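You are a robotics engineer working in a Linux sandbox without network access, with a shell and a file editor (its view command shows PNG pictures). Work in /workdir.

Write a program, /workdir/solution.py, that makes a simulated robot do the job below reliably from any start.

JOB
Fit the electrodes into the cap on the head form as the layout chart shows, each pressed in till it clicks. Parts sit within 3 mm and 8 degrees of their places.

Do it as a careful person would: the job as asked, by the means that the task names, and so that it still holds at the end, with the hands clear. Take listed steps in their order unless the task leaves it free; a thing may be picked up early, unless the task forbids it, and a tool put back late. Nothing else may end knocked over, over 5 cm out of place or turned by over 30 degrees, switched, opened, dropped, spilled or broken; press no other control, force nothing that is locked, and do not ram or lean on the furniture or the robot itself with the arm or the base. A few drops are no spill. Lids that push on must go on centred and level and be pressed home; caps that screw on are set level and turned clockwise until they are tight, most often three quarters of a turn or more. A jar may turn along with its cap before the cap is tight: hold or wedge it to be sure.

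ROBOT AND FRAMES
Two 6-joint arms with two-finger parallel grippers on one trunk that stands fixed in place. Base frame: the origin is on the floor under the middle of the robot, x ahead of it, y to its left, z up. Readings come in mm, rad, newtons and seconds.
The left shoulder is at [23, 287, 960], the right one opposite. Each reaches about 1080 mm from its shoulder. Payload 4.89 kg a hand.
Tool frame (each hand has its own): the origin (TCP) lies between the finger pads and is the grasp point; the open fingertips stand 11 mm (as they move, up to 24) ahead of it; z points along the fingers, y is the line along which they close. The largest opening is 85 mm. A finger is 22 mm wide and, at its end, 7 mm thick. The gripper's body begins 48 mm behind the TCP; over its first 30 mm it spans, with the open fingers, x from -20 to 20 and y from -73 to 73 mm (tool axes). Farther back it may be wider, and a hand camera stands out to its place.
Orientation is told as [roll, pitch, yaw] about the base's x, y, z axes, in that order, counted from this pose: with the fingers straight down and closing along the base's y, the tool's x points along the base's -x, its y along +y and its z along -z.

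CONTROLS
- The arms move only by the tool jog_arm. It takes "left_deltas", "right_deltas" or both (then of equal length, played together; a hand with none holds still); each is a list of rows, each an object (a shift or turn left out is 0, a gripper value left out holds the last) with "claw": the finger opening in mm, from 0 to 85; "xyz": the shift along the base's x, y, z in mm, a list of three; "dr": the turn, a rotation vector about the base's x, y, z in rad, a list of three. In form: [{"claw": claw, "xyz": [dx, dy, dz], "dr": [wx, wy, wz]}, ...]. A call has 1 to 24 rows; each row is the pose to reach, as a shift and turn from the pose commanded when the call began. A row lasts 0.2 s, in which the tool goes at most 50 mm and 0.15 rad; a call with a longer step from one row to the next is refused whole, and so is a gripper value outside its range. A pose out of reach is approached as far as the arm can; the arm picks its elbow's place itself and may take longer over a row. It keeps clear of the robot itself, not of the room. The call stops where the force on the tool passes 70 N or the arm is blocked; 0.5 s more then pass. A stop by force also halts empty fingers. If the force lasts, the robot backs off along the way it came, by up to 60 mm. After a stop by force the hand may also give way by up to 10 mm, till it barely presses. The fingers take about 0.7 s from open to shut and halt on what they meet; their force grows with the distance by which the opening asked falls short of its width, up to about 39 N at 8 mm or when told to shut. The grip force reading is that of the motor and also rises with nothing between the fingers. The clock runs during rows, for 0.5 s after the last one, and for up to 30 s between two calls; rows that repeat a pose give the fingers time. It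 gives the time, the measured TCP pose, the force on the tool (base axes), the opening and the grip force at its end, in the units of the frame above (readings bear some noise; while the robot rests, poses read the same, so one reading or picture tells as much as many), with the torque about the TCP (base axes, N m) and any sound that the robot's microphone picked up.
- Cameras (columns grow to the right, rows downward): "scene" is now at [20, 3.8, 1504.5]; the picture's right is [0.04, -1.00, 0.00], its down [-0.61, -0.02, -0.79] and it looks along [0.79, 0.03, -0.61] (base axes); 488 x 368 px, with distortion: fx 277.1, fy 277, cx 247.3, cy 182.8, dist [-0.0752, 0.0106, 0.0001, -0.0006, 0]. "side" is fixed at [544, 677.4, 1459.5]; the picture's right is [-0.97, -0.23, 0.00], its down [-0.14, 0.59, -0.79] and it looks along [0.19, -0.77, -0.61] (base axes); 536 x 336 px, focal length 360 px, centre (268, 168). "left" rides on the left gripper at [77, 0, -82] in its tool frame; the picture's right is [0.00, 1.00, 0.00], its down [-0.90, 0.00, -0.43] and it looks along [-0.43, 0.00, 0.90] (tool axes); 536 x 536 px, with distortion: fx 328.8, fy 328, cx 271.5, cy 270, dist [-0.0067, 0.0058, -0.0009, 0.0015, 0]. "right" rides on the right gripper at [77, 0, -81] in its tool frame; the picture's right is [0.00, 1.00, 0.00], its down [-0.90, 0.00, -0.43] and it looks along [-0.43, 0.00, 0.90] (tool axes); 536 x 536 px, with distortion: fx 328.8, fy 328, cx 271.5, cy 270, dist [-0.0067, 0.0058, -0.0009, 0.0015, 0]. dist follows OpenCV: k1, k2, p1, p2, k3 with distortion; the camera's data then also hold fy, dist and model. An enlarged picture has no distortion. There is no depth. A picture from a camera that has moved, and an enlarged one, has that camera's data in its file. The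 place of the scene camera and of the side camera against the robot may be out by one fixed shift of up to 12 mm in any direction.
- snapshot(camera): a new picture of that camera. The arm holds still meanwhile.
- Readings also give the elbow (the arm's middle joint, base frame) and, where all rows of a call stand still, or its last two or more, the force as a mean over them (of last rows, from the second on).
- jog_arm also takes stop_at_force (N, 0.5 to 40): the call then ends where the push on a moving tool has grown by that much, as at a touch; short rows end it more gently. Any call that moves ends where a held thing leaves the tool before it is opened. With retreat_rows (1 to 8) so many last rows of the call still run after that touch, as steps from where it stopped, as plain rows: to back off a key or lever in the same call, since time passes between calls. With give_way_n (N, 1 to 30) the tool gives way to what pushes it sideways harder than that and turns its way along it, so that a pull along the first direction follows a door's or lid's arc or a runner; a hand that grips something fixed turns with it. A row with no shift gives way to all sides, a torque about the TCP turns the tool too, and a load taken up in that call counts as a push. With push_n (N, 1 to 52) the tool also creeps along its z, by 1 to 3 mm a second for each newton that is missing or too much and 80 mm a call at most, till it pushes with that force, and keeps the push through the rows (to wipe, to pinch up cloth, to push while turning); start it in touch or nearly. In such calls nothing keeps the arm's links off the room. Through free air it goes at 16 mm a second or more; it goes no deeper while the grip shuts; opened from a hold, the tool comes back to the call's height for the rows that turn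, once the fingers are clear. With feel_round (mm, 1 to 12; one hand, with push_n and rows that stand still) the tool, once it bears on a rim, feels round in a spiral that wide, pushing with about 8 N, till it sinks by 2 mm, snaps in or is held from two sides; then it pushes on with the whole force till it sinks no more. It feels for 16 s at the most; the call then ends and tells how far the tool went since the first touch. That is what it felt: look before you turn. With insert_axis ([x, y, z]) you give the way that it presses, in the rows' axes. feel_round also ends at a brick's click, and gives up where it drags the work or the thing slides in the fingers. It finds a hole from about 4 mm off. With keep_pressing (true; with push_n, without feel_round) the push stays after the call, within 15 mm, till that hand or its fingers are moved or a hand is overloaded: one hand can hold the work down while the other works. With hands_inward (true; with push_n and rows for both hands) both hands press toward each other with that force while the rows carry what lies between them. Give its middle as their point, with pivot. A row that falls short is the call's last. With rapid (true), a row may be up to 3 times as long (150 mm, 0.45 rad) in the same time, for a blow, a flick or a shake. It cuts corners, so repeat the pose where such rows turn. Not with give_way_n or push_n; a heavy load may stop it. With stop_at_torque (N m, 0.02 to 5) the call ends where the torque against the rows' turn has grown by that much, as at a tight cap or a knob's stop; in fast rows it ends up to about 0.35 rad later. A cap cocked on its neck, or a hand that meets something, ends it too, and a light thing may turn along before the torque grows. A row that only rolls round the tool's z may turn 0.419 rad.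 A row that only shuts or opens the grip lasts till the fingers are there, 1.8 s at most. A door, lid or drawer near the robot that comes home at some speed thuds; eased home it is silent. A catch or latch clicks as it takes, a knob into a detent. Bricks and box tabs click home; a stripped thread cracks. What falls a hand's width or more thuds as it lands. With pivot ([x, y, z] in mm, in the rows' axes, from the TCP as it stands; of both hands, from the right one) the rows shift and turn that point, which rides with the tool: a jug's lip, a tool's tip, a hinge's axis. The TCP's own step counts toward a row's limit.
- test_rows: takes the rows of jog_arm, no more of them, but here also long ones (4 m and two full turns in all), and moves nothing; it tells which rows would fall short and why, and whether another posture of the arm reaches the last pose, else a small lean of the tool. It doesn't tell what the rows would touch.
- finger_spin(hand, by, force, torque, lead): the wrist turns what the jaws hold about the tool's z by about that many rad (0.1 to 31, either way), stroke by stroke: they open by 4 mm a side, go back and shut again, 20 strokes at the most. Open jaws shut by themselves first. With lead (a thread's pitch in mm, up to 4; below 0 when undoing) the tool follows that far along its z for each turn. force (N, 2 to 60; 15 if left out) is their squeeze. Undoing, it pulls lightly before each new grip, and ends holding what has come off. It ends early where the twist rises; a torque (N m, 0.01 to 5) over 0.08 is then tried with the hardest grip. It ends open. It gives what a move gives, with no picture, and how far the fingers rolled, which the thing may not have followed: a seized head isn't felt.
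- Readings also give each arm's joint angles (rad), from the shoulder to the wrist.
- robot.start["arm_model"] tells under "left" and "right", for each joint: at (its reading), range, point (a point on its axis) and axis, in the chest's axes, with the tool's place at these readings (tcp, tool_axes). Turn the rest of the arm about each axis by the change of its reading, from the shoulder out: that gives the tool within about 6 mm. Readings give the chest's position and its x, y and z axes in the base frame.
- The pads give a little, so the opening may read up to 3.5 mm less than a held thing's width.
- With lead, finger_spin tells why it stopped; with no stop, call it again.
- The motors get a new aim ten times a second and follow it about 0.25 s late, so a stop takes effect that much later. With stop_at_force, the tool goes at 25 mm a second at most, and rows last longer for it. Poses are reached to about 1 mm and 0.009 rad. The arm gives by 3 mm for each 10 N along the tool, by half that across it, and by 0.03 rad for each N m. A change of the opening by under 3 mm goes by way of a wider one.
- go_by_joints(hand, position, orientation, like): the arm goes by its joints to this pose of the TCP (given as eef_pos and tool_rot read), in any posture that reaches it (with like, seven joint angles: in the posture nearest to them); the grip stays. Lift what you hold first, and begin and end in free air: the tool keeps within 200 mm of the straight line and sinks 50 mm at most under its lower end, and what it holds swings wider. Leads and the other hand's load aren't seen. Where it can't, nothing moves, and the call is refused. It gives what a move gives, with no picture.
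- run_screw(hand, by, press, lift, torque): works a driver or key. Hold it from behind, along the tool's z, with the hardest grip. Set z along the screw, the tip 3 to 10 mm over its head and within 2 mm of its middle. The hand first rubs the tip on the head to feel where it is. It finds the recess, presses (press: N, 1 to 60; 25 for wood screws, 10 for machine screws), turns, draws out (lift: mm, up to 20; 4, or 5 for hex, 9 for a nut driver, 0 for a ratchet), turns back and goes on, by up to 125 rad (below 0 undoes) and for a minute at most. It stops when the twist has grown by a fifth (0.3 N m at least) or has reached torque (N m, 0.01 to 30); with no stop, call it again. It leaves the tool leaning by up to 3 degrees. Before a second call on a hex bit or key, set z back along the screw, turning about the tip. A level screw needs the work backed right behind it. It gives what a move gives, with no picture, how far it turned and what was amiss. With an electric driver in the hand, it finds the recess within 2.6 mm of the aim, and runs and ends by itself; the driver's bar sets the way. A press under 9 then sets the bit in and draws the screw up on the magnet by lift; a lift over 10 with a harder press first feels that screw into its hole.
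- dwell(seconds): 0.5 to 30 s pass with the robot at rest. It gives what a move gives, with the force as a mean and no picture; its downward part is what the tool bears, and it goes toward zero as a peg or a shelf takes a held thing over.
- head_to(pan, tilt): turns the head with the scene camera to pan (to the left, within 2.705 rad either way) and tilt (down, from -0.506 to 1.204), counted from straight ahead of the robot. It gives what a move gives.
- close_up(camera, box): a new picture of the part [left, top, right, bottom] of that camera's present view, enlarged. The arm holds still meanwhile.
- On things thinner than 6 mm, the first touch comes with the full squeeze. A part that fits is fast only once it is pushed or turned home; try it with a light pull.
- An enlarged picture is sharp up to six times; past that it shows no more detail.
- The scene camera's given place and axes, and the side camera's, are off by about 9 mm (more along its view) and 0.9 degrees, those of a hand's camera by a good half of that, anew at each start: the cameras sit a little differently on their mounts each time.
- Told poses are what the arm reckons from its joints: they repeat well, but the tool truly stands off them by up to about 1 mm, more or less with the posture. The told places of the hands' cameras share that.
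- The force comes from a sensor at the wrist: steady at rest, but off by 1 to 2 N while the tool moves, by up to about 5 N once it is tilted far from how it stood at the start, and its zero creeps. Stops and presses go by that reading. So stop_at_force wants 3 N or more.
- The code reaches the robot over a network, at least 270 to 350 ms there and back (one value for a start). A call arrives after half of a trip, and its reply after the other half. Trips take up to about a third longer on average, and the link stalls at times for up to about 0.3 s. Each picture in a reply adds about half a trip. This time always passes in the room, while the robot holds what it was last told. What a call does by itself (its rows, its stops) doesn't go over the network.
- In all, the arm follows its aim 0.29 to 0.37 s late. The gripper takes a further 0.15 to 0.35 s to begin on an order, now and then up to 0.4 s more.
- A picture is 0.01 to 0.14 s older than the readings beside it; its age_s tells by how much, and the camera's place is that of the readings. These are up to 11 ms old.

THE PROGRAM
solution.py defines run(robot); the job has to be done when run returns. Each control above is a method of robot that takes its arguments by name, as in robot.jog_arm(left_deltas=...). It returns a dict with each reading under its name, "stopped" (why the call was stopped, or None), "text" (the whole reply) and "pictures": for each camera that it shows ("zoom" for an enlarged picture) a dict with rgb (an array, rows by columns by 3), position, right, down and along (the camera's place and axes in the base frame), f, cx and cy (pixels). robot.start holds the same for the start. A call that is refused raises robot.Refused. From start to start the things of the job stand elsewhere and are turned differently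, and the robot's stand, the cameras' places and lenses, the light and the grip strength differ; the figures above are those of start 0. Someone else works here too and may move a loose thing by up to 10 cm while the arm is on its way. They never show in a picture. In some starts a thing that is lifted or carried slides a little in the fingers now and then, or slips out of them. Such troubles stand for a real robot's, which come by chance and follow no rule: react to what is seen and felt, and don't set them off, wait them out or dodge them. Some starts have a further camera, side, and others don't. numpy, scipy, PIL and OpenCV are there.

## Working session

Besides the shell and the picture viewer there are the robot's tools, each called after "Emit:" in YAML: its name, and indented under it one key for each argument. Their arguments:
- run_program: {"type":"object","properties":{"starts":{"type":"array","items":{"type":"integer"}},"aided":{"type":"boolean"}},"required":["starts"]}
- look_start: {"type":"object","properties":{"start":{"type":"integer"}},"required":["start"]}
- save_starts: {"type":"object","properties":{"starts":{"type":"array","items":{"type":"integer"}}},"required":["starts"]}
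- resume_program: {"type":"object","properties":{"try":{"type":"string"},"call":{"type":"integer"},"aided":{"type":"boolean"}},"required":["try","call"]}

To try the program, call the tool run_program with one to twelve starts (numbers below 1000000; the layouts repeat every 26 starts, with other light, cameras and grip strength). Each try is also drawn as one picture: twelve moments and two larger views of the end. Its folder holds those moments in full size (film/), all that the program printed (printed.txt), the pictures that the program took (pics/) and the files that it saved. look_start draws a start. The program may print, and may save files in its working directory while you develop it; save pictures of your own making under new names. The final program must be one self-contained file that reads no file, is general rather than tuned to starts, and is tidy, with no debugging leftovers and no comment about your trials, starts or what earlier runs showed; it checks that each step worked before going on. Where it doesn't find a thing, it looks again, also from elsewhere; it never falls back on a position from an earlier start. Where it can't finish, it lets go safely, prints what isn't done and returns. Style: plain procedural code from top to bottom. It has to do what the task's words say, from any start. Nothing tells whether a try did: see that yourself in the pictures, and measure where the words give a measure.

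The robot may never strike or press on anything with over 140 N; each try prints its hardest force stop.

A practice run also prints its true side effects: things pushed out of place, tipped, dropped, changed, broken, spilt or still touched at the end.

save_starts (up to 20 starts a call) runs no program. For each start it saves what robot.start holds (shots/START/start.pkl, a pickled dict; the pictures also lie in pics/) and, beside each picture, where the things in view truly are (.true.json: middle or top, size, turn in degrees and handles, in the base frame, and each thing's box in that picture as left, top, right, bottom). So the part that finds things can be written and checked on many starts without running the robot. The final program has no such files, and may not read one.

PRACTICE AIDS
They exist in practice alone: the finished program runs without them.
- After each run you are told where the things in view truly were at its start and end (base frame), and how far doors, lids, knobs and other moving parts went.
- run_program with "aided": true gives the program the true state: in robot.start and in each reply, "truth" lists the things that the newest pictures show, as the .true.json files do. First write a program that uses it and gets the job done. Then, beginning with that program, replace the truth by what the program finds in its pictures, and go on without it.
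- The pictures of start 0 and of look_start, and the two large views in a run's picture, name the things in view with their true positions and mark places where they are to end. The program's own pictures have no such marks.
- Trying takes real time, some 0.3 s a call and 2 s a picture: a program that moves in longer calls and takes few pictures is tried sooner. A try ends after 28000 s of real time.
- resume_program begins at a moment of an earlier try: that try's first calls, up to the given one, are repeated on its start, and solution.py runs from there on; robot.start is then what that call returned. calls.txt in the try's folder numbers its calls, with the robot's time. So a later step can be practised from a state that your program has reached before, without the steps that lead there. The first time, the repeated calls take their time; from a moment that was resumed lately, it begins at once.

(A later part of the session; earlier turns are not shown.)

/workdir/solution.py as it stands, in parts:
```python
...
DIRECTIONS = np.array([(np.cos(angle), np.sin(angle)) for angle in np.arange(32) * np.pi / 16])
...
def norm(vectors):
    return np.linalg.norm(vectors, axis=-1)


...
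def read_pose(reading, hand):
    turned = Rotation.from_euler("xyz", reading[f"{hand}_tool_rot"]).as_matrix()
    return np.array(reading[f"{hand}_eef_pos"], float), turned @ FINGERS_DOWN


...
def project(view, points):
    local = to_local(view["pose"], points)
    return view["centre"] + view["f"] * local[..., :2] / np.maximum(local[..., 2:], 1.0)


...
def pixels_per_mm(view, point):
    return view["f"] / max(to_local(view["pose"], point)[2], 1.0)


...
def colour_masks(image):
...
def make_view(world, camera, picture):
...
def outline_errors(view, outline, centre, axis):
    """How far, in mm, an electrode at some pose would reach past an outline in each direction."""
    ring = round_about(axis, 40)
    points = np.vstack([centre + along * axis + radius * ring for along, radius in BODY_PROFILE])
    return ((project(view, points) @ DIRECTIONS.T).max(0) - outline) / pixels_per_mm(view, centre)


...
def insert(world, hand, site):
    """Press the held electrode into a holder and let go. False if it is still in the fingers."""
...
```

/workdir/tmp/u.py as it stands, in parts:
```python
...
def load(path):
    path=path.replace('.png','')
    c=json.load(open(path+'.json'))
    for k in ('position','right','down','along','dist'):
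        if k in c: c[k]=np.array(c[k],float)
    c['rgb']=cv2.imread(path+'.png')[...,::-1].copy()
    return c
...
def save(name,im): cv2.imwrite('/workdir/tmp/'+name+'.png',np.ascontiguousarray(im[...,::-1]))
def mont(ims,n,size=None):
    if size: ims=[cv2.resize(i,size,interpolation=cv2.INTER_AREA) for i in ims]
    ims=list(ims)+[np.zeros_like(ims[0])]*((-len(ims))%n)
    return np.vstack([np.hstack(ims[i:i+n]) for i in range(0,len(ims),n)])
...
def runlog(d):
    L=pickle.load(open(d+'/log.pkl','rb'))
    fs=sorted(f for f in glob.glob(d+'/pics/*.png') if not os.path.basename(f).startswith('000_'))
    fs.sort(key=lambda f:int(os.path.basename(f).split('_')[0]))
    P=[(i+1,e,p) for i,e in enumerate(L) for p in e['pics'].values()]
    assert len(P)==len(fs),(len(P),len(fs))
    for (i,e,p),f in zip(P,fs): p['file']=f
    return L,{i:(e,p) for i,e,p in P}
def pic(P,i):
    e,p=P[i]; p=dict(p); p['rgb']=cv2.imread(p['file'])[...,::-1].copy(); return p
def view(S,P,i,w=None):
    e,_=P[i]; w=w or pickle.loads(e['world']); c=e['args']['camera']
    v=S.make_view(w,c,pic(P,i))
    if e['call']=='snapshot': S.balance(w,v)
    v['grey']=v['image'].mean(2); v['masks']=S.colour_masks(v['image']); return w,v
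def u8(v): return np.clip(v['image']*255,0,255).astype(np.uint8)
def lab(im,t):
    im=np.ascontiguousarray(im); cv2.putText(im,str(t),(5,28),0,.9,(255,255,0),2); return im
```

Emit:
run_program:
  starts: [0,1,3]

```text
start 0: the program ran to its end; ended at 1022 s after 478 calls; force stops 0; side effects: none; picture: runs/008_start0/film.png
truly, at the start (base frame, mm): cap electrode middle [695.0, -34.0, 734.0], turned -45.0 degrees; cap electrode middle [900.0, -172.0, 734.0], turned 95.0 degrees; cap electrode middle [651.0, -29.0, 734.0], turned -134.0 degrees; cap electrode middle [745.0, -164.0, 734.0], turned 142.0 degrees; cap electrode middle [626.0, -155.0, 734.0], turned -22.0 degrees; cap electrode middle [727.0, 108.0, 734.0], turned -174.0 degrees; cap electrode middle [624.0, -233.0, 734.0], turned -8.0 degrees; cap electrode middle [911.0, 122.0, 734.0], turned 47.0 degrees; cap electrode middle [682.0, 238.0, 728.0], turned 36.0 degrees; cap electrode middle [888.0, 229.0, 734.0], turned -70.0 degrees; cap electrode middle [721.0, 57.0, 734.0], turned 142.0 degrees
truly, at the end (base frame, mm): cap electrode middle [750.0, -30.0, 935.0], turned 163.0 degrees; cap electrode middle [785.0, -30.0, 952.0], turned 36.0 degrees; cap electrode middle [825.0, -30.0, 957.0], turned -179.0 degrees; cap electrode middle [861.0, -98.0, 924.0], turned 16.0 degrees; cap electrode middle [789.0, -98.0, 924.0], turned -16.0 degrees; cap electrode middle [825.0, -67.0, 949.0], turned 80.0 degrees; cap electrode middle [825.0, -99.0, 929.0], turned -7.0 degrees; cap electrode middle [825.0, 8.0, 949.0], turned 124.0 degrees; cap electrode middle [682.0, 238.0, 728.0], turned 36.0 degrees; cap electrode middle [789.0, 39.0, 924.0], turned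 -105.0 degrees; cap electrode middle [860.0, 37.0, 923.0], turned -162.0 degrees
truly, parts that move: white mailer right inner wall turns from 90 (shut) to 0 (open) degrees: 0 at the start, 0 to 0 on the way, 0 at the end; white mailer right wall top turns from 90 (shut) to 0 (open) degrees: 0 at the start, 0 to 0 on the way, 0 at the end; white mailer right back ear turns from 90 (shut) to 0 (open) degrees: 0 at the start, 0 to 0 on the way, 0 at the end; white mailer right outer wall turns from 90 (shut) to 0 (open) degrees: -0 at the start, -0 to -0 on the way, -0 at the end; white mailer right lid wing turns from 90 (shut) to 0 (open) degrees: 0 at the start, 0 to 0 on the way, 0 at the end; white mailer right front ear turns from 90 (shut) to 0 (open) degrees: -0 at the start, -0 to -0 on the way, -0 at the end; electrode box catch turns from 0 (shut) to 90 (open) degrees: 0 at the start, 0 to 0 on the way, 0 at the end; electrode box lid turns from 0 (shut) to 105 (open) degrees: -0 at the start, -0 to -0 on the way, -0 at the end
Not done: no blue electrode is in C4.
Not sure: the electrode in FC4 was not heard to click.
Not sure: the electrode in FCz was not heard to click.
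Not sure: the electrode in FC3 was not heard to click.
Not sure: the electrode in C3 was not heard to click.
Not sure: the electrode in CP3 was not heard to click.

start 1: the program ran to its end; ended at 901 s after 437 calls; force stops 0; side effects: none; picture: runs/008_start1/film.png
truly, at the start (base frame, mm): cap electrode middle [846.0, 214.0, 734.0], turned -129.0 degrees; cap electrode middle [882.0, 13.0, 734.0], turned 179.0 degrees; cap electrode middle [732.0, 275.0, 734.0], turned 67.0 degrees; cap electrode middle [659.0, -115.0, 734.0], turned 84.0 degrees; cap electrode middle [703.0, 51.0, 734.0], turned -27.0 degrees; cap electrode middle [844.0, 45.0, 734.0], turned 36.0 degrees; cap electrode middle [758.0, -210.0, 734.0], turned -41.0 degrees; cap electrode middle [784.0, 38.0, 734.0], turned 11.0 degrees; cap electrode middle [587.0, 76.0, 734.0], turned 90.0 degrees; cap electrode middle [631.0, -64.0, 734.0], turned 84.0 degrees; cap electrode middle [844.0, 134.0, 734.0], turned -79.0 degrees
truly, at the end (base frame, mm): cap electrode middle [700.0, -80.0, 935.0], turned -137.0 degrees; cap electrode middle [882.0, 13.0, 734.0], turned 179.0 degrees; cap electrode middle [775.0, -80.0, 957.0], turned 22.0 degrees; cap electrode middle [811.0, -148.0, 924.0], turned -4.0 degrees; cap electrode middle [775.0, -117.0, 949.0], turned 17.0 degrees; cap electrode middle [775.0, -149.0, 928.0], turned 121.0 degrees; cap electrode middle [740.0, -147.0, 923.0], turned 173.0 degrees; cap electrode middle [810.0, -13.0, 923.0], turned 148.0 degrees; cap electrode middle [775.0, -43.0, 949.0], turned 14.0 degrees; cap electrode middle [740.0, -13.0, 923.0], turned 146.0 degrees; cap electrode middle [868.0, 76.0, 729.0], turned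 -158.0 degrees
truly, parts that move: white mailer right inner wall turns from 90 (shut) to 0 (open) degrees: 0 at the start, 0 to 0 on the way, 0 at the end; white mailer right wall top turns from 90 (shut) to 0 (open) degrees: 0 at the start, 0 to 0 on the way, 0 at the end; white mailer right back ear turns from 90 (shut) to 0 (open) degrees: 0 at the start, 0 to 0 on the way, 0 at the end; white mailer right lid wing turns from 90 (shut) to 0 (open) degrees: 0 at the start, 0 to 0 on the way, 0 at the end; white mailer right outer wall turns from 90 (shut) to 0 (open) degrees: -0 at the start, -0 to -0 on the way, -0 at the end; white mailer right front ear turns from 90 (shut) to 0 (open) degrees: -0 at the start, -0 to -0 on the way, -0 at the end; electrode box catch turns from 0 (shut) to 90 (open) degrees: 0 at the start, 0 to 0 on the way, 0 at the end; electrode box lid turns from 0 (shut) to 105 (open) degrees: -0 at the start, -0 to -0 on the way, -0 at the end
Not done: no yellow electrode is in FCz.
Not done: no blue electrode is in C4.
Not sure: the electrode in Fz was not heard to click.
Not sure: the electrode in CP3 was not heard to click.

start 3: the program ran to its end; ended at 760 s after 383 calls; force stops 0; side effects: none; picture: runs/008_start3/film.png
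truly, at the start (base frame, mm): cap electrode middle [591.0, -72.0, 734.0], turned 2.0 degrees; cap electrode middle [920.0, -243.0, 734.0], turned -98.0 degrees; cap electrode middle [577.0, -182.0, 734.0], turned -110.0 degrees; cap electrode middle [783.0, 50.0, 734.0], turned -121.0 degrees; cap electrode middle [684.0, -159.0, 734.0], turned -77.0 degrees; cap electrode middle [626.0, -140.0, 734.0], turned 164.0 degrees; cap electrode middle [642.0, -59.0, 734.0], turned -8.0 degrees; cap electrode middle [693.0, 217.0, 734.0], turned -17.0 degrees; cap electrode middle [627.0, -192.0, 734.0], turned -103.0 degrees; cap electrode middle [603.0, 14.0, 734.0], turned -118.0 degrees; cap electrode middle [839.0, 69.0, 734.0], turned -17.0 degrees
truly, at the end (base frame, mm): cap electrode middle [700.0, -80.0, 935.0], turned 20.0 degrees; cap electrode middle [735.0, -80.0, 951.0], turned -126.0 degrees; cap electrode middle [775.0, -80.0, 957.0], turned -20.0 degrees; cap electrode middle [775.0, -117.0, 949.0], turned -76.0 degrees; cap electrode middle [775.0, -149.0, 928.0], turned -160.0 degrees; cap electrode middle [810.0, -147.0, 923.0], turned 109.0 degrees; cap electrode middle [740.0, -147.0, 923.0], turned -36.0 degrees; cap electrode middle [810.0, -13.0, 923.0], turned -41.0 degrees; cap electrode middle [775.0, -11.0, 928.0], turned -87.0 degrees; cap electrode middle [740.0, -13.0, 923.0], turned -109.0 degrees; cap electrode middle [775.0, -43.0, 949.0], turned -76.0 degrees
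truly, parts that move: white mailer right inner wall turns from 90 (shut) to 0 (open) degrees: 0 at the start, 0 to 0 on the way, 0 at the end; white mailer right wall top turns from 90 (shut) to 0 (open) degrees: 0 at the start, 0 to 0 on the way, 0 at the end; white mailer right back ear turns from 90 (shut) to 0 (open) degrees: 0 at the start, 0 to 0 on the way, 0 at the end; white mailer right outer wall turns from 90 (shut) to 0 (open) degrees: -0 at the start, -0 to -0 on the way, -0 at the end; white mailer right lid wing turns from 90 (shut) to 0 (open) degrees: 0 at the start, 0 to 0 on the way, 0 at the end; white mailer right front ear turns from 90 (shut) to 0 (open) degrees: -0 at the start, -0 to -0 on the way, -0 at the end; electrode box catch turns from 0 (shut) to 90 (open) degrees: 0 at the start, 0 to 0 on the way, 0 at the end; electrode box lid turns from 0 (shut) to 105 (open) degrees: -0 at the start, -0 to -0 on the way, -0 at the end
All 11 electrodes are fitted and have clicked.
```

```bash
cd /workdir && head -75 runs/008_start0/notes.txt | cut -c1-170; tail -1 runs/008_start*/notes.txt
```

```text
6 scene head 0.56 [857.49,-37.08,953.4 ] -0.04
8 chart 9.85 [1088.94, 125.84, 860.5 ] [224.5 ,172.37,-92.9 ]
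11 calib right 0.81 0.88 [818.69,-37.5 ,958.26] -0.
14 calib right 0.5 0.74 [826.99,-22.13,959.77] 0.01
16 calib right 0.84 0.87 [829.42,-31.42,962.46] -0.01
19 calib right 0.67 0.97 [815.75,-29.38,957.34] -0.01
21 calib right 0.76 0.81 [816.81,-28.03,960.32] 0.01
23 calib right 0.74 0.91 [825.18,-27.09,963.27] -0.
23 mount right [3.01,1.41,8.93] [ 0.48, 1.58,-0.53] [824.95,-30.1 ,952.95,  0.  ] 0.17
28 calib left 0.79 0.91 [824.59,-32.24,952.57] -0.01
31 calib left 0.72 0.81 [823.88,-29.44,952.47] -0.
33 calib left 0.82 0.93 [824.4 ,-29.97,951.87] -0.
36 calib left 0.82 0.93 [824.62,-31.5 ,951.88] -0.
38 calib left 0.73 0.83 [825.29,-30.26,952.67] -0.01
40 calib left 0.82 0.92 [825.29,-30.82,951.89] -0.
40 mount left [ 0.98, 0.03,-0.03] [-0.26, 0.11,-0.96] [824.43,-30.72,952.1 ,  0.  ] 0.12
43 chart 10.58 [1045.53, 122.81, 859.2 ] [221.61,152.8 ,-92.9 ] 17
46 rest blue [0.1 ,0.28,0.85,0.85,0.84,1.17,0.88,1.41,1.43,1.41] [910.6 ,120.97,736.7 ] [0.,0.,1.]
46 PLAN left blue -15. 0.39 0.66 C2
49 before [ 0.2 ,-0.88, 0.47, 1.43] [-0.46, 0.06, 0.85]
53 gripped 16.7 [-1.1,-0.8, 0.8] [ 0.65, 0.55,-0.51]
53 held [-2.14, 0.19, 0.84, 4.83] 0.21 1.03
56 held [-1.58, 0.1 , 0.24, 4.69] 0.13 0.91
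56 holder 0.9 [-0.02, 0.04,-0.23]
57 press 17 0.49 1.01
58 press 15. 0.83 0.53
59 press 13. -0.11 0.4
60 press 11. -0.69 0.37
61 press 9. -0.1 0.64
62    >> jog_arm None snap []
62 press 7. 0.88 0.49
63 press 5. 4.47 1.71
64 press 3. 8.46 2.69
64 short -1.4 ['snap']
73 rest blue [0.1 ,0.28,0.85,0.84,0.84,1.18,0.88,1.44,1.41,1.4 ] [887.61,228.22,736.7 ] [0.,0.,1.]
73 PLAN left blue 0. 0. 0.58 FC4
75 before [-0.14,-0.38, 0.56, 1.6 ] [-0.51, 0.08, 0.14]
79 gripped 16.7 [-1. ,-0.5, 0.5] [ 0.64, 0.09,-0.17]
79 held [-1.12, 0.31, 0.12,-2.09] 0.29 0.83
82 held [-0.42, 0.13, 0.13,-3.86] 0.39 0.79
82 holder 0.61 [-0.32, 0.06,-0.1 ]
83 press 17 0.12 0.72
84 press 15. 0.02 1.3
85 press 13. 0.49 1.48
86 press 11. -0.02 0.42
87 press 9. 0.64 1.68
88 press 7. 2.36 1.21
89 press 5. 8.43 2.73
90 press 3. 13.79 2.87
91 press 2.2 14.61 2.47
92 press 1.4 16.32 2.92
92 short -0.95 []
102 rest red [0.07,0.46,0.83,0.82,0.81,0.61,0.24,0.9 ,0.92,0.9 ] [726.99,108.07,736.7 ] [0.,0.,1.]
102 PLAN right red -15. 1.29 2.7 C1
104 before [ 0.05,-1.46, 0.12, 1.66] [0.54,0.38,0.35]
108 gripped 16.7 [ 0.2,-1.1,-0.2] [ 0.25,-0.06,-0.34]
108 held [-1.59, 0.19,-1.15, 5.85] 0.18 1.67
112 held [-1.71, 0.2 ,-0.68,-0.16] 0.09 1.61
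112 holder 0.92 [0.19,0.39,0.1 ]
113 press 17 0.44 1.33
114 press 15. -0.09 1.27
115 press 13. 0.66 1.8
116 press 11. 0.3 1.11
117 press 9. 0.91 1.58
118 press 7. 1.03 0.71
119    >> jog_arm None snap []
119 press 5. 3.87 0.59
120 press 3. 7.69 1.58
120 short -2.38 ['snap']
129 rest blue [0.1 ,0.28,0.85,0.84,0.84,1.17,0.89,1.43,1.41,1.4 ] [720.81, 55.81,736.7 ] [0.,0.,1.]
129 PLAN left blue -15. 0.39 0.79 CP4
131 before [ 0.11,-1.17, 0.42, 1.6 ] [ 0.51,-0.03, 0.25]
135 gripped 16.7 [-0.8,-0.4, 0.7] [-0.39, 0.3 , 0.19]
135 held [-2.04, 0.24, 0.7 , 0.96] 0.17 1.06
138 held [-3.25, 0.04, 3.33,-1.41] 0.08 0.61tail: option used in invalid context -- 1
```

```bash
cd /workdir && for s in 0 1 3; do echo == $s; grep -E "PLAN|short|LOST|>> |search|check" runs/008_start$s/notes.txt | grep -v "None snap" | cut -c1-130 | grep -v "check .* 1\.$" | head -70; done
```

```text
== 0
46 PLAN left blue -15. 0.39 0.66 C2
64 short -1.4 ['snap']
73 PLAN left blue 0. 0. 0.58 FC4
92 short -0.95 []
102 PLAN right red -15. 1.29 2.7 C1
120 short -2.38 ['snap']
129 PLAN left blue -15. 0.39 0.79 CP4
145 short -0.93 ['snap']
154 PLAN left green -15. 0.39 0.76 Cz
170 short -1.92 ['snap']
179 PLAN left orange -30. 0.79 1.25 Fz
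196 short -2.05 ['snap']
205 PLAN right yellow 0. 0. 0.46 FCz
223    >> jog_arm None pop []
225 short -1.46 ['snap', 'pop']
234 search [100. ,-12.5] 279 r
237 PLAN right red -30. 0.79 1.77 CP3
257 short -1.47 []
266 PLAN right red 0. 0. 0.63 FC3
286 short -2.09 ['snap']
287    >> jog_arm None pop []
295 PLAN right red 0. 0. 1.24 C3
314 short -1.96 []
322 search [  57.5,-295. ] 217 
325 search [-186.36, 279.55] 194 b
333 search [150.  ,283.33] 182 b
337 search [-338.24,-104.41] 157 b
340 search [ 316.67,-179.17] 149 b
345 search [150.,300.] 146 b
349 search [   8.33,-437.5 ] 129 b
351 search [-326.25,-321.25] 102 b
354 search [-322.5, 375. ] 68 b
356 search [-47.5,540. ] 58 b
359 search [-112.5 ,-531.25] 44 b
361 search [-533.33, -93.75] 22 b
363 search [-362.5,-462.5] 12 b
365 search [-518.75,-337.5 ] 7 b
368 search [ 212.5,-600. ] 5 b
372 search [-200., 600.] 4 b
374 search [-450., 450.] 1 b
376 search [-600., 250.] 0 b
388 search [  -5.77,-118.27] 316 b
391 search [-118.75,  32.81] 271 b
395 search [100., -0.] 258 bb
399 search [  -5.77,-118.27] 317 b
402 search [-118.75,  32.81] 270 b
406 search [100., -0.] 256 bb
410 search [  -5.77,-118.27] 316 b
413 search [-118.75,  32.81] 270 b
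417 search [100., -0.] 257 bb
419 search [-100., -50.] 239 bb
421 search [100.,-50.] 231 bb
423 search [  70. ,-337.5] 201 b
426 search [-69.44,331.94] 170 b
430 search [ 316.67,-175.  ] 168 b
434 search [-337.5 , 164.06] 138 b
436 search [150. ,312.5] 131 b
440 search [-175.,-385.] 113 b
444 search [150.,350.] 111 b
448 search [-434.37,-212.5 ] 84 b
451 search [-219.44, 431.94] 59 b
455 search [ 345.,-345.] 57 b
459 search [-385.29, 366.18] 35 b
463 search [ 332.14,-439.29] 26 b
465 search [-335. ,-457.5] 12 b
468 search [-571.88,  68.75] 5 b
471 search [-200.,-600.] 3 b
474 search [-600. , 212.5] 1 b
477 search [   0.,-650.] 0 b
== 1
50 PLAN left blue 0. 0. 0.35 C2
60 PLAN left orange 0. 0. 0.18 Fz
80 short -0.84 []
89 PLAN left green -15. 0.39 0.58 Cz
105 short -1.46 ['snap']
117 PLAN left red -30. 0.79 1.5 C1
135 short -1.51 ['snap']
144 PLAN left blue 0. 0. 0.4 C2
160 short -1.86 ['snap']
172 PLAN left blue -15. 0.39 0.88 CP4
189 short -1.87 ['snap']
197 PLAN left yellow -15. 0.39 1.03 FCz
206 PLAN left yellow -15. 0.39 1.05 FCz
209 search [  -7.,-122.] 255 brrry
212 PLAN right red -30. 0.79 1.31 CP3
233 short -1.34 []
242 PLAN right blue -15. 0.39 1.04 FC4
258 short -1.85 ['snap']
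266 PLAN right red -15. 0.39 1.31 FC3
283 short -0.74 ['snap']
289 search [ 171.88,-226.56] 200 bry
291 search [ 335.71,-157.14] 189 bry
293 search [  62.5,-387.5] 164 bry
295 search [-290.62,-271.88] 126 bry
297 search [-381.94,  69.44] 94 bry
300 search [-226.39, 325.  ] 67 bry
302 search [150. ,437.5] 56 bry
304 search [-475.  , 235.42] 42 bry
307 search [-417.5,-377.5] 33 bry
310 search [-350.  , 434.09] 18 bry
314 search [ 345.83,-441.67] 11 bry
316 search [ -54.17,-575.  ] 5 bry
319 search [-50.  ,608.33] 2 bry
322 search [-550.,-300.] 1 bry
324 search [-650.,  -0.] 0 bry
334 PLAN left yellow -15. 0.39 1.05 FCz
340 PLAN left red -45. 2.08 3.48 C3
359 short -1.41 ['snap']
369 PLAN left yellow -15. 0.39 1.05 FCz
375 PLAN left yellow -15. 0.39 1.06 FCz
378 search [   0.  ,-116.07] 337 by
380 search [-123.81,  20.24] 278 by
382 search [103.57, 25.  ] 263 by
384 search [-100., -50.] 244 by
388 search [ 50.,100.] 220 by
392 search [  75.  ,-336.11] 197 by
395 search [-280.88, 222.06] 167 by
398 search [-227.08,-333.33] 150 by
401 search [-27.08,433.33] 133 by
405 search [400.  ,-91.67] 132 by
407 search [-440.  ,-101.67] 101 by
409 search [ 395.,-195.] 99 by
411 search [ 363.89,-330.56] 90 by
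415 search [-372.62, 372.62] 58 by
418 search [  55.  ,-531.67] 37 by
421 search [-538.64,  52.27] 26 by
423 search [-341.67,-438.89] 12 by
426 search [ 350. ,-412.5] 10 by
430 search [-109.38, 568.75] 2 by
433 search [-100.,-600.] 1 by
436 search [-600., 200.] 0 by
== 3
50 PLAN left blue 0. 0. 0.4 C2
70 short -1.62 []
79 PLAN left blue 0. 0. 0.57 CP4
99 short -1.21 []
108 PLAN left red -30. 0.79 1.3 C1
125 short -1.61 ['snap']
133 PLAN left blue 0. 0. 0.58 FC4
149 short -2.13 ['snap']
152    >> jog_arm None pop []
156 PLAN left red -30. 0.79 1.21 FC3
176 short -1.81 []
185 PLAN left orange 0. 0. 0.19 Fz
201 short -2.11 ['snap']
210 PLAN right red 0. 0. 0.69 CP3
226 short -0.71 ['snap']
233 PLAN right red -15. 0.39 1.34 C3
250 short -0.94 ['snap']
258 PLAN right green 0. 0. 0.35 Cz
274 short -0.63 ['snap']
285 PLAN left blue 0. 0. 1.09 C4
301 short -1.54 ['snap']
309 search [116.67,-41.67] 267 y
312 PLAN right yellow 0. 0. 0.55 FCz
328 short -0.78 ['snap']
```

```bash
cd /workdir && awk '$1>=216 && $1<=233 || $1>=281 && $1<=290 || $1>=322 && $1<=336 || $1>=376 && $1<=400' runs/008_start0/notes.txt | cut -c1-150; echo; awk '$1>=44 && $1<=62 || $1>=192 && $1<=209 || $1>=324 && $1<=340' runs/008_start1/notes.txt | cut -c1-150; for s in 0 1 3; do tail -n1 runs/008_start$s/notes.txt; done; awk '$1>=146 && $1<=153 ||$1>=328' runs/008_start3/notes.txt | cut -c1-100 | grep -v check
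```

```text
216 press 17 0.26 0.81
217 press 15. 0.74 0.46
218 press 13. 0.92 0.84
219 press 11. 0.91 1.62
220 press 9. 0.23 0.46
221 press 7. 1.76 0.64
222    >> jog_arm None snap []
222 press 5. 4.15 0.72
223    >> jog_arm None pop []
223 press 3. 8.24 1.33
224 press 1. 11.94 1.7
225 press -0.22 13.33 1.42
225 short -1.46 ['snap', 'pop']
281 press 7. 2.55 0.7
282 press 5. 5.39 1.77
283 press 3. 11.19 1.53
284 press 1.56 15.13 3.05
285 press 0.76 14.92 2.81
286    >> jog_arm None snap []
286 press -0.04 17.08 0.94
286 short -2.09 ['snap']
287    >> jog_arm None pop []
322 search [  57.5,-295. ] 217 
325 search [-186.36, 279.55] 194 b
328 rest blue [0.78,0.83,0.54,0.54,0.52,1.2 ,1.25,1.37,1.31,1.41] [678.71,240.04,727.2 ] [ 0.56,-0.83, 0.  ]
328 pin 1.12 10.73
331 rest blue [0.71,0.79,0.56,0.54,0.44,1.09,1.13,1.19,1.17,1.35] [679.24,240.09,727.2 ] [ 0.59,-0.81, 0.  ]
331 pin 1.29 11.55
333 search [150.  ,283.33] 182 b
376 search [-600., 250.] 0 b
379 rest blue [0.7 ,0.74,0.53,0.53,0.55,1.07,1.13,1.2 ,1.22,1.23] [679.06,239.26,727.2 ] [-0.8,-0.6, 0. ]
379 pin 1.18 0.67
382 rest blue [0.73,0.81,0.6 ,0.62,0.57,1.03,1.16,1.28,1.27,1.4 ] [678.29,239.78,727.2 ] [ 0.55,-0.83, 0.  ]
382 pin 1.04 10.81
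385 rest blue [0.67,0.72,0.56,0.56,0.57,1.07,1.1 ,1.24,1.25,1.4 ] [677.88,240.63,727.2 ] [-0.79,-0.61, 0.  ]
385 pin 1.36 0.63
388 search [  -5.77,-118.27] 316 b
391 search [-118.75,  32.81] 271 b
395 search [100., -0.] 258 bb
399 search [  -5.77,-118.27] 317 b

44 calib left 0.69 0.81 [773.41,-78.15,948.07] 0.
44 mount left [-1.18,-1.99,-1.92] [ 1.06,-0.2 , 0.49] [775.71,-79.31,952.09, -0.  ] 0.14
47 chart 10.38 [1025.28, 164.37, 859.19] [249.46,243.8 ,-92.9 ] 17
50 rest blue [0.12,0.26,0.85,0.85,0.84,1.19,0.89,1.42,1.43,1.41] [845.07,134.41,736.69] [0.,0.,1.]
50 PLAN left blue 0. 0. 0.35 C2
52 before [ 0.1 ,-0.26, 0.35, 2.46] [-0.65, 0.47, 0.16]
60 rest orange [0.12,0.5 ,0.82,0.8 ,0.82,1.05,0.67,1.41,1.41,1.41] [846.21,215.24,736.69] [0.,0.,1.]
60 PLAN left orange 0. 0. 0.18 Fz
62 before [ 0.31,-0.53,-0.29, 0.41] [-0.24, 0.16, 0.33]
197 rest yellow [0.24,0.62,0.81,0.81,0.81,0.93,0.55,1.41,1.4 ,1.4 ] [882.17, 14.2 ,736.69] [0.,0.,1.]
197 PLAN left yellow -15. 0.39 1.03 FCz
200 rest blue [0.62,0.77,0.57,0.57,0.41,1.02,1.05,1.35,1.26,1.32] [869.91, 72.98,727.19] [ 0.38,-0.92, 0.  ]
200 pin 9.22 0.89
203 rest red [0.56,0.47,0.89,0.84,0.84,1.34,1.23,1.44,1.38,1.41] [846.47, 47.43,727.69] [ 0., 0.,-1.]
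206 rest yellow [0.22,0.62,0.67,0.73,0.78,0.98,0.59,1.34,1.33,1.35] [881.78, 14.04,736.69] [0.,0.,1.]
206 PLAN left yellow -15. 0.39 1.05 FCz
209 search [  -7.,-122.] 255 brrry
324 search [-650.,  -0.] 0 bry
328 rest blue [0.73,0.82,0.53,0.53,0.48,1.03,1.17,1.26,1.28,1.35] [869.38, 72.5 ,727.19] [ 0.4 ,-0.91, 0.  ]
328 pin 10.2 0.7
331 rest red [0.54,0.35,0.7 ,0.8 ,0.7 ,1.3 ,1.21,1.37,1.37,1.31] [848.61, 43.66,727.69] [ 0., 0.,-1.]
334 rest yellow [0.22,0.62,0.69,0.71,0.78,0.98,0.58,1.33,1.33,1.35] [881.86, 14.1 ,736.69] [0.,0.,1.]
334 PLAN left yellow -15. 0.39 1.05 FCz
337 rest blue [0.51,0.55,0.57,0.57,0.7 ,1.19,1.  ,1.32,1.3 ,1.37] [868.42, 75.31,736.69] [0.,0.,1.]
340 rest red [0.32,0.35,0.68,0.72,0.38,1.32,1.15,1.31,1.29,1.29] [844.84, 44.83,736.69] [0.,0.,1.]
340 PLAN left red -45. 2.08 3.48 C3
478 real 843.31 cpu 41.08
437 real 765.5 cpu 47.42
383 real 639.99 cpu 25.42
146 press 11. -0.11 0.28
147 press 9. 0.09 0.27
148    >> jog_arm None snap []
148 press 7. 2.85 2.45
149 press 5. 6.36 3.49
149 short -2.13 ['snap']
152    >> jog_arm None pop []
328 press 5. 7.55 2.44
328 short -0.78 ['snap']
339 press 14 0.36 0.57
340 press 12. -0.14 0.28
341 press 10. 0.05 0.36
342    >> jog_arm None snap []
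342 press 8. 1.78 1.65
343 press 6. 7.82 0.71
350 press 14 -0.53 0.47
351 press 12. -0.67 0.77
352 press 10. -0.52 1.19
353    >> jog_arm None snap []
353 press 8. 0.97 0.72
354 press 6. 5.6 2.52
361 press 14 -0.02 0.33
362 press 12. 0.2 0.5
363 press 10. 0.16 0.49
364 press 8. 0.24 0.37
365    >> jog_arm None snap []
365 press 6. 2.99 1.21
366 press 4. 6.53 1.58
372 press 14 0.22 0.46
373 press 12. 0.26 0.69
374 press 10. 0.54 0.29
375    >> jog_arm None snap []
375 press 8. 1.01 0.49
376 press 6. 4.83 1.57
377 press 4. 9.14 1.05
383 real 639.99 cpu 25.42
```

```bash
cd /workdir && cat > tmp/calls.py <<'E'
import sys; sys.path.insert(0,'tmp'); sys.path.insert(0,'.')
from u import *
import solution as S
np.set_printoptions(precision=1,suppress=True,linewidth=200)
L=pickle.load(open(glob.glob('runs/'+sys.argv[1]+'*')[0]+'/log.pkl','rb'))
for r in sys.argv[2:]:
  a,b=map(int,r.split('-'))
  for i in range(a,b+1):
    e=L[i-1]; A=e['args']
    if e['call']!='jog_arm': print(i,e['call'],A); continue
    h='left' if 'left_deltas' in A else 'right'; rows=A[h+'_deltas']; p,R=S.read_pose(e,h)
    print(i,h[0],len(rows),'d',np.array(rows[-1]['xyz'])@R,rows[0].get('claw',''),'pos',p,'F',np.array(e[h+'_force'])@R,'T',np.array(e[h+'_wrist_torque'])@R*100,e[h+'_grip_width'],e.get('heard') or '',e['stopped'] or '')
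E
python3 tmp/calls.py 008_start0 219-227 284-290; python3 tmp/calls.py 008_start3 147-153
```

```text
219 r 2 d [0.1 0.1 2. ]  pos [778.4 -29.9 974.5] F [-0.9  0.9 -1.4] T [-9.5 -8.  -0.4] 16.7  
220 r 2 d [-0.1  0.1  2. ]  pos [779.6 -29.5 972.7] F [ 0.7 -0.3 -0.7] T [-7.5 -9.  -1. ] 16.7  
221 r 2 d [ 0.1 -0.   2. ]  pos [779.3 -29.6 971.3] F [-0.1  0.3 -2.3] T [ 0. -8. -0.] 16.7  
222 r 2 d [-0.   0.1  2. ]  pos [779.7 -29.5 971.1] F [ 1.   0.  -4.6] T [ 1.9 -1.  -0.5] 16.7 snap 
223 r 2 d [0.1 0.  2. ]  pos [779.8 -29.5 971.1] F [ 1.5 -0.8 -8.7] T [ 2.9  0.  -0.8] 16.7 pop 
224 r 2 d [ 0.1 -0.1  2. ]  pos [779.8 -29.5 971.1] F [  1.6  -1.2 -12.4] T [ 2.3 -6.  -2.8] 16.7  
225 r 2 d [ 0.2 -0.1  1.2]  pos [779.8 -29.5 971.1] F [  1.   -1.4 -13.8] T [ 3.2 -2.   0.1] 16.7  
226 r 2 d [ 0.1 -0.1 -3.2]  pos [779.8 -29.5 971.1] F [  1.6  -1.3 -10.4] T [-1.9 -5.   0.6] 16.7  
227 r 2 d [ 0.2 -0.1 -2.4]  pos [779.7 -29.5 971.1] F [-0.5 -0.7 -4.6] T [-8.5 -3.  -0.7] 16.7  
284 r 2 d [ 0.1 -0.1  1.4]  pos [ 785.  -110.8  936.8] F [  5.4  -1.2 -15.4] T [-12.2 -11.8   5.8] 16.7  
285 r 2 d [0.3 0.  0.8]  pos [ 785.  -110.8  936.8] F [  5.2  -1.2 -15.2] T [-17.6 -12.5   5.1] 16.7  
286 r 2 d [0.3 0.  0.8]  pos [ 785.  -110.8  936.8] F [  3.1  -2.1 -17.3] T [-14.6 -24.8   3.1] 16.7 snap 
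287 r 2 d [ 0.1 -0.1 -4.1]  pos [ 784.9 -110.9  936.8] F [ 0.1 -1.  -8.5] T [-16.4 -28.1   0.7] 16.7 pop 
288 r 2 d [-0.3  0.1 -2. ]  pos [ 784.8 -111.   936.7] F [ 1.8 -1.7 -5.2] T [-17.3 -35.    1.7] 16.7  
289 r 2 d [-0.1 -0.  -1.2]  pos [ 784.5 -111.4  936.8] F [ 1.3 -1.1 -2.7] T [-17.2 -24.7   1.5] 16.7  
290 r 2 d [-0.1  0.  -0.6]  pos [ 784.5 -111.5  936.9] F [ 1.1 -1.4 -1.6] T [-19.2 -20.2   2.7] 16.7  
147 l 2 d [-0.  0.  2.]  pos [734.4   2.6 937.3] F [ 3.2 -1.5 -1.2] T [-23.5 -34.8  -1.2] 16.8  
148 l 2 d [-0.  0.  2.]  pos [734.8   1.7 936.5] F [ 5.7 -2.6 -4. ] T [-28.2 -34.7   1.5] 16.8 snap 
149 l 2 d [ 0.2 -0.1  2. ]  pos [734.7   1.3 936.1] F [ 6.6 -0.3 -7.4] T [-26.7 -28.6   0.3] 16.8  
150 l 2 d [ 0.4  0.2 -1.5]  pos [734.6   1.3 936.1] F [ 2.7 -1.7 -4.4] T [-33.9 -35.4   0.8] 16.8  
151 l 2 d [-0.1  0.  -0.8]  pos [734.6   1.3 936.1] F [ 2.8 -2.3 -1.5] T [-36.7 -41.9   1.5] 16.8  
152 l 3 d [0. 0. 0.] 29.0 pos [734.6   1.3 936.1] F [ 2.8 -1.3 -1.4] T [-13.5 -38.9   0.2] 28.7 pop 
153 l 5 d [ -0.1  -0.  -32. ]  pos [725.7  24.8 956.3] F [ 2.6 -1.6 -0.3] T [-19.6 -34.9   1.3] 28.7  
```

```bash
cd /workdir && python3 tmp/calls.py 008_start1 51-57 198-199 207-208; cat > tmp/show.py <<'E'
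import sys; sys.path.insert(0,'tmp'); sys.path.insert(0,'.')
from u import *
import solution as S
ims=[]
for a in sys.argv[1:]:
    if '_' in a: L,P=runlog(glob.glob('runs/'+a)[0]); name=a.split('start')[-1]; continue
    m=a.endswith('m'); i=int(a.rstrip('m')); i=min(k for k in P if k>=i)
    w=pickle.loads(P[i][0]['world']); c=P[i][0]['args']['camera']
    if P[i][0]['call']=='snapshot': w=pickle.loads(L[min(i,len(L)-1)]['world'])
    v=S.make_view(w,c,pic(P,i)); v['masks']=S.colour_masks(v['image']); im=u8(v)
    if m:
        for k,col in zip(S.COLOURS,((255,255,255),(0,255,255),(255,0,255),(255,0,0),(255,255,0))):
            cs,_=cv2.findContours(np.uint8(v['masks'][k]),cv2.RETR_LIST,cv2.CHAIN_APPROX_NONE); im=np.ascontiguousarray(im); cv2.drawContours(im,cs,-1,col,1)
    ims.append(lab(cv2.resize(im,(480,480),interpolation=cv2.INTER_AREA),f'{name} {i}'))
save('a',mont(ims,min(4,len(ims))))
E
python3 tmp/show.py 008_start0 328m 379m 46m 56m 008_start1 50m 52m 55 197m 200m 203m 337m 340m
```

```text
51 l 20 d [-42.9 -43.9  37. ]  pos [843.7 133.1 816.6] F [0.2 1.  0. ] T [14.  -3.   0.9] 28.9  
52 close_up {'camera': 'left', 'box': [174, 177, 374, 377]}
53 l 11 d [-0.9  0.4 45.2]  pos [844.6 134.2 771.5] F [ 0.2  1.6 -0.7] T [23.  -3.   0.1] 28.9  
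54 l 8 d [-0.1 -0.  18. ]  pos [845.  133.9 753.3] F [0.1 1.  0.2] T [15.  -3.   0.1] 28.9  
55 l 3 d [0. 0. 0.] 0.0 pos [845.  133.9 753.4] F [0.3 1.5 0.1] T [22.  -5.   0.1] 0.0  
56 l 3 d [0. 0. 0.] 29.0 pos [845.  133.9 753.4] F [ 0.4  1.6 -0.1] T [23.  -8.   0.1] 28.9  
57 l 5 d [  0.3   0.1 -63. ]  pos [845.2 134.  816.1] F [0.3 0.5 0. ] T [ 6. -5.  1.] 28.9  
198 l 3 d [-34.7  12.3 -12.5]  pos [870.   86.3 844.9] F [-0.8  0.5  0.5] T [ 5.1 11.   0.1] 29.6  
199 snapshot {'camera': 'left'}
207 l 20 d [ 461.7  391.4 -369.4]  pos [ 432.2  450.1 1198.3] F [-0.6  1.5  1.2] T [20.9  9.2  0.8] 29.6  
208 r 16 d [-114.4  472.3  203.2]  pos [ 817.4 -236.2  983.2] F [ 0.1  0.2 -0.1] T [ 3.1 -2.8 -1.6] 28.9  
```

View /workdir/tmp/a.png

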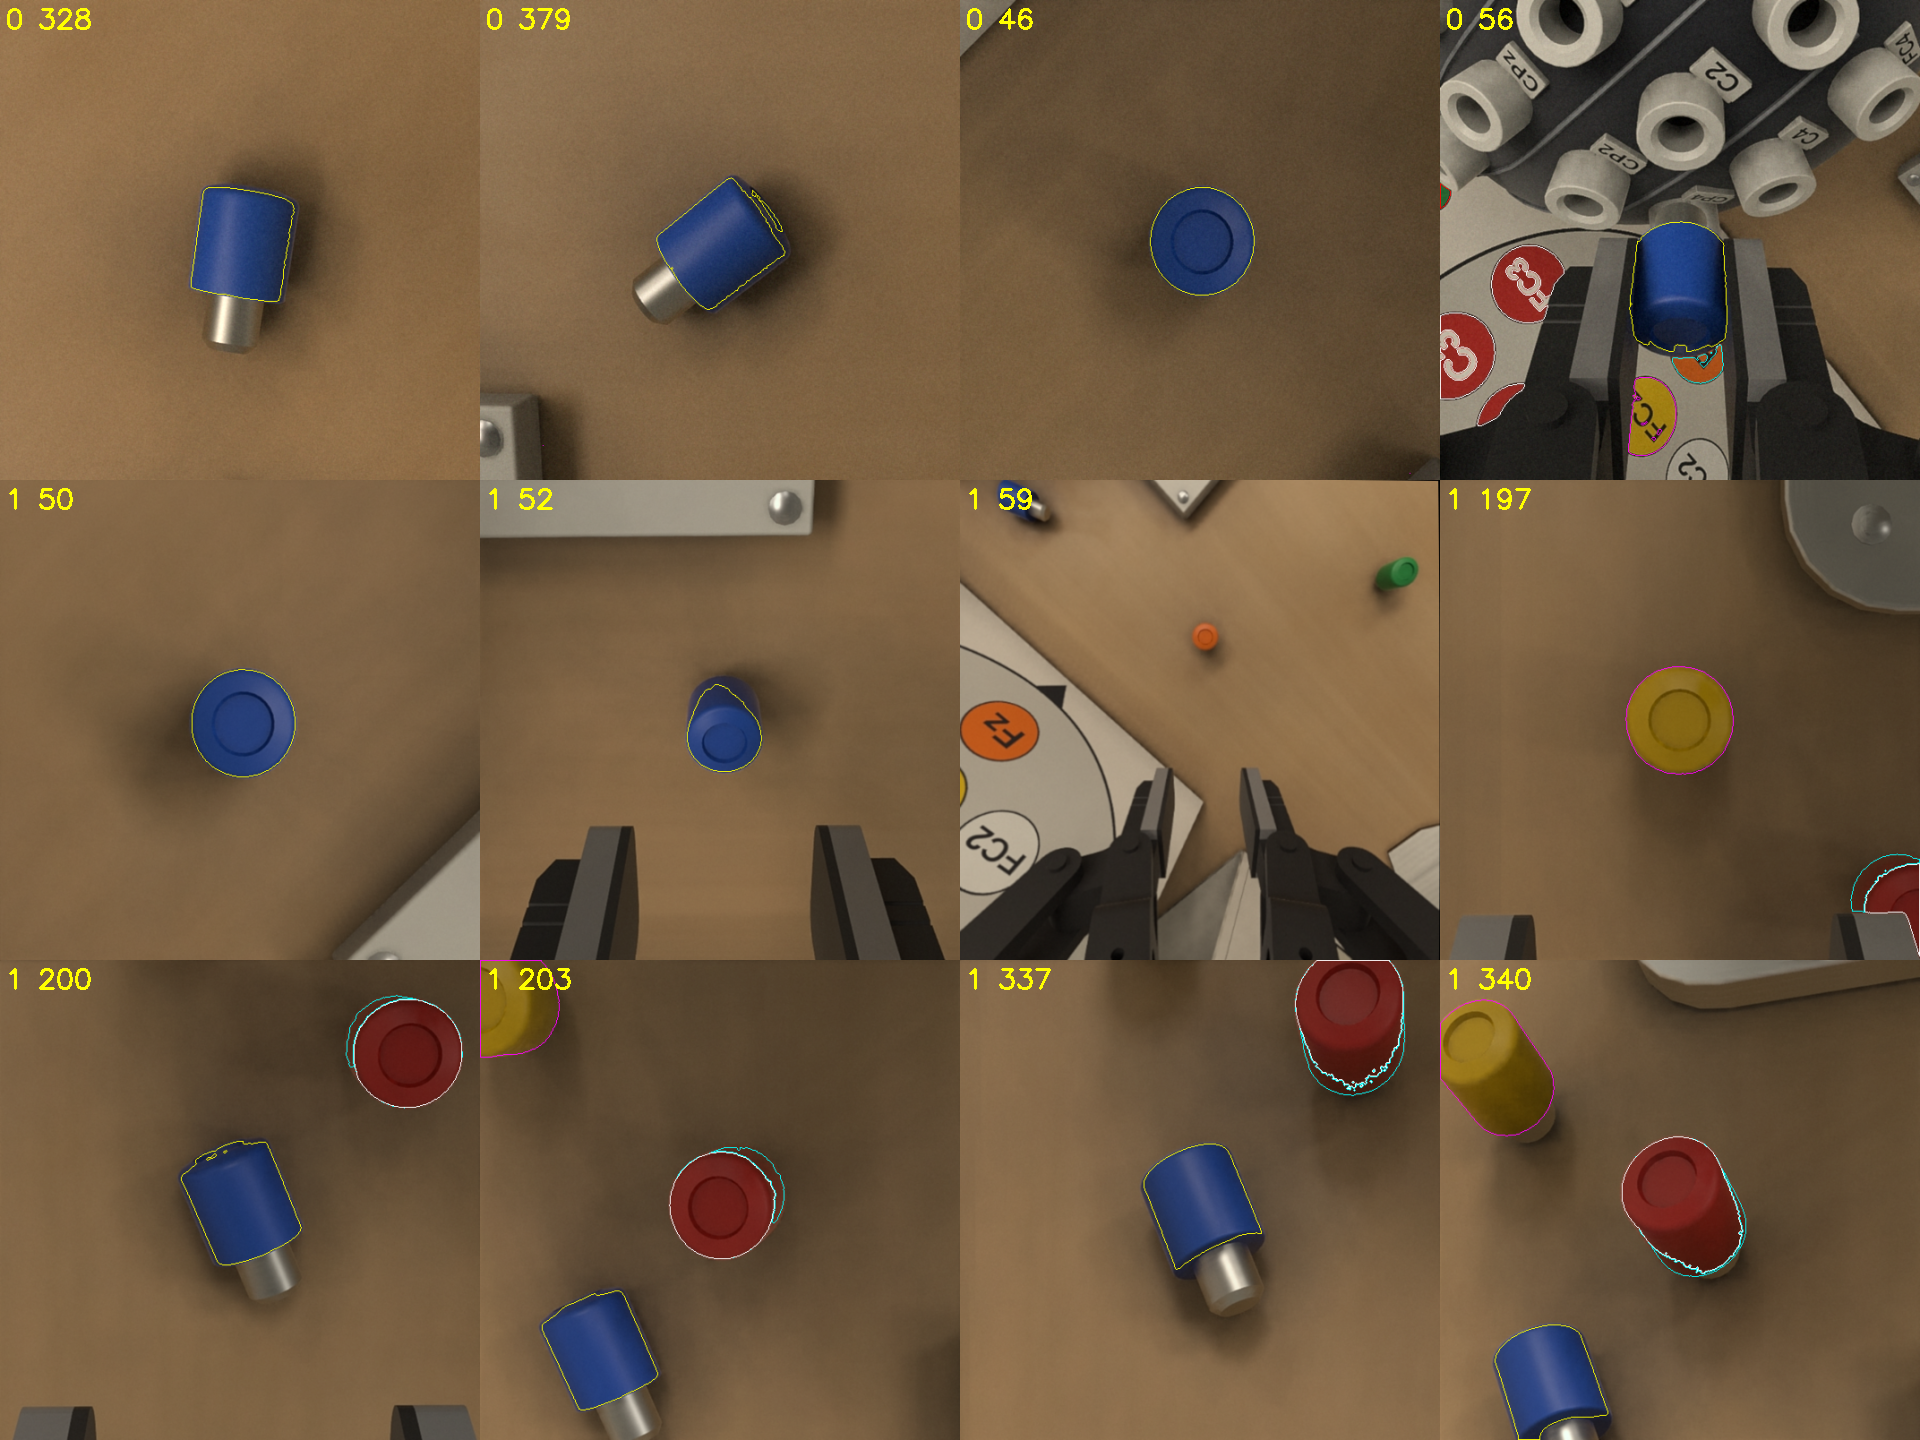

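```bash
cd /workdir && cat > tmp/t7.py <<'E'
import sys; sys.path.insert(0,'tmp'); sys.path.insert(0,'.')
from u import *
import solution as S, re
np.set_printoptions(precision=2,suppress=True,linewidth=200)
def outline(view,colour,near,T):
    scale=S.pixels_per_mm(view,near)
    mask=cv2.morphologyEx(np.uint8(view["masks"][colour]),cv2.MORPH_OPEN,np.ones((3,3)))
    _,labels,stats,middles=cv2.connectedComponentsWithStats(mask)
    d=np.where(stats[:,4]>60*scale**2,S.norm(middles-S.project(view,near))/scale,np.inf); d[0]=np.inf
    core=labels==d.argmin()
    im=cv2.GaussianBlur(view['image'],(0,0),1.0); tint=im/(im.sum(2,keepdims=True)+.02)
    away=S.distance_transform_edt(~core)/scale
    own=np.median(tint[core],0); bg=np.median(tint[(away>4)&(away<6)],0)
    like=(tint-bg)@(own-bg)/((own-bg)@(own-bg))
    m=cv2.morphologyEx(np.uint8((like>T)&(away<4)|core),cv2.MORPH_OPEN,np.ones((5,5)))
    _,lb=cv2.connectedComponents(m); m=lb==np.bincount(lb[core]).argmax()
    px=np.argwhere(m)[:,::-1]
    return (px@S.DIRECTIONS.T).max(0)+.3,like,m
def pairs(d):
    N=[l.split() for l in open(d+'/notes.txt')]
    last=None
    for l in open(d+'/notes.txt'):
        t=l.split()
        if len(t)>1 and t[1]=='rest':
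            a=re.findall(r'\[([^\]]*)\]',l); last=(int(t[0]),t[2],np.array(eval('['+a[1]+']')),np.array(eval('['+a[2]+']')))
        if len(t)>1 and t[1]=='before': yield last,int(t[0])
if __name__=='__main__':
  R={}
  for d in sorted(glob.glob('runs/008*')):
    L,P=runlog(d)
    for (i,col,c,ax),j in pairs(d):
        (w,v1),(_,v2)=view(S,P,i),view(S,P,j)
        for T in (.2,.3,.4,.5):
            o=[outline(v,col,c,T)[0] for v in (v1,v2)]
            f=lambda x:np.concatenate([S.outline_errors(v,q,c+x[:3],S.UP)-x[3] for v,q in zip((v1,v2),o)])
            r=S.least_squares(f,np.zeros(4),loss='soft_l1',f_scale=.1)
            R.setdefault((col,T),[]).append([w['head_for'][v2['camera']][0][2]-(c[2]+r.x[2]-18),r.x[3],abs(r.fun).mean(),abs(r.fun).max()])
  for k in sorted(R): a=np.array(R[k]); print(k,len(a),a.mean(0),a.std(0))
E
python3 tmp/t7.py
```

```text
('blue', 0.2) 11 [232.04  -0.12   0.07   0.23] [0.49 0.02 0.03 0.06]
('blue', 0.3) 11 [231.98  -0.02   0.09   0.35] [0.48 0.02 0.02 0.07]
('blue', 0.4) 11 [231.94   0.08   0.11   0.62] [0.46 0.03 0.02 0.23]
('blue', 0.5) 11 [231.82   0.16   0.15   1.04] [0.43 0.03 0.04 0.42]
('green', 0.2) 3 [231.71  -0.06   0.08   0.26] [0.2  0.03 0.   0.01]
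('green', 0.3) 3 [231.66   0.04   0.09   0.45] [0.19 0.02 0.01 0.06]
('green', 0.4) 3 [231.68   0.05   0.09   0.5 ] [0.2  0.01 0.01 0.06]
('green', 0.5) 3 [231.68   0.05   0.09   0.5 ] [0.2  0.01 0.01 0.06]
('orange', 0.2) 3 [231.97  -0.16   0.14   0.37] [0.24 0.03 0.05 0.14]
('orange', 0.3) 3 [231.95  -0.06   0.13   0.35] [0.19 0.02 0.05 0.05]
('orange', 0.4) 3 [231.96  -0.02   0.13   0.36] [0.23 0.02 0.05 0.07]
('orange', 0.5) 3 [231.97  -0.02   0.13   0.36] [0.23 0.02 0.05 0.06]
('red', 0.2) 12 [232.13  -0.12   0.12   0.49] [0.51 0.07 0.12 0.62]
('red', 0.3) 12 [232.03  -0.01   0.09   0.31] [0.39 0.03 0.02 0.07]
('red', 0.4) 12 [232.     0.06   0.09   0.36] [0.37 0.02 0.03 0.09]
('red', 0.5) 12 [231.94   0.12   0.1    0.44] [0.38 0.02 0.02 0.13]
('yellow', 0.2) 2 [231.86  -0.23   0.19   0.45] [0.21 0.01 0.07 0.17]
('yellow', 0.3) 2 [231.86  -0.16   0.19   0.44] [0.18 0.04 0.06 0.15]
('yellow', 0.4) 2 [231.87  -0.16   0.19   0.45] [0.18 0.04 0.06 0.15]
('yellow', 0.5) 2 [231.87  -0.16   0.19   0.45] [0.18 0.04 0.06 0.15]
```

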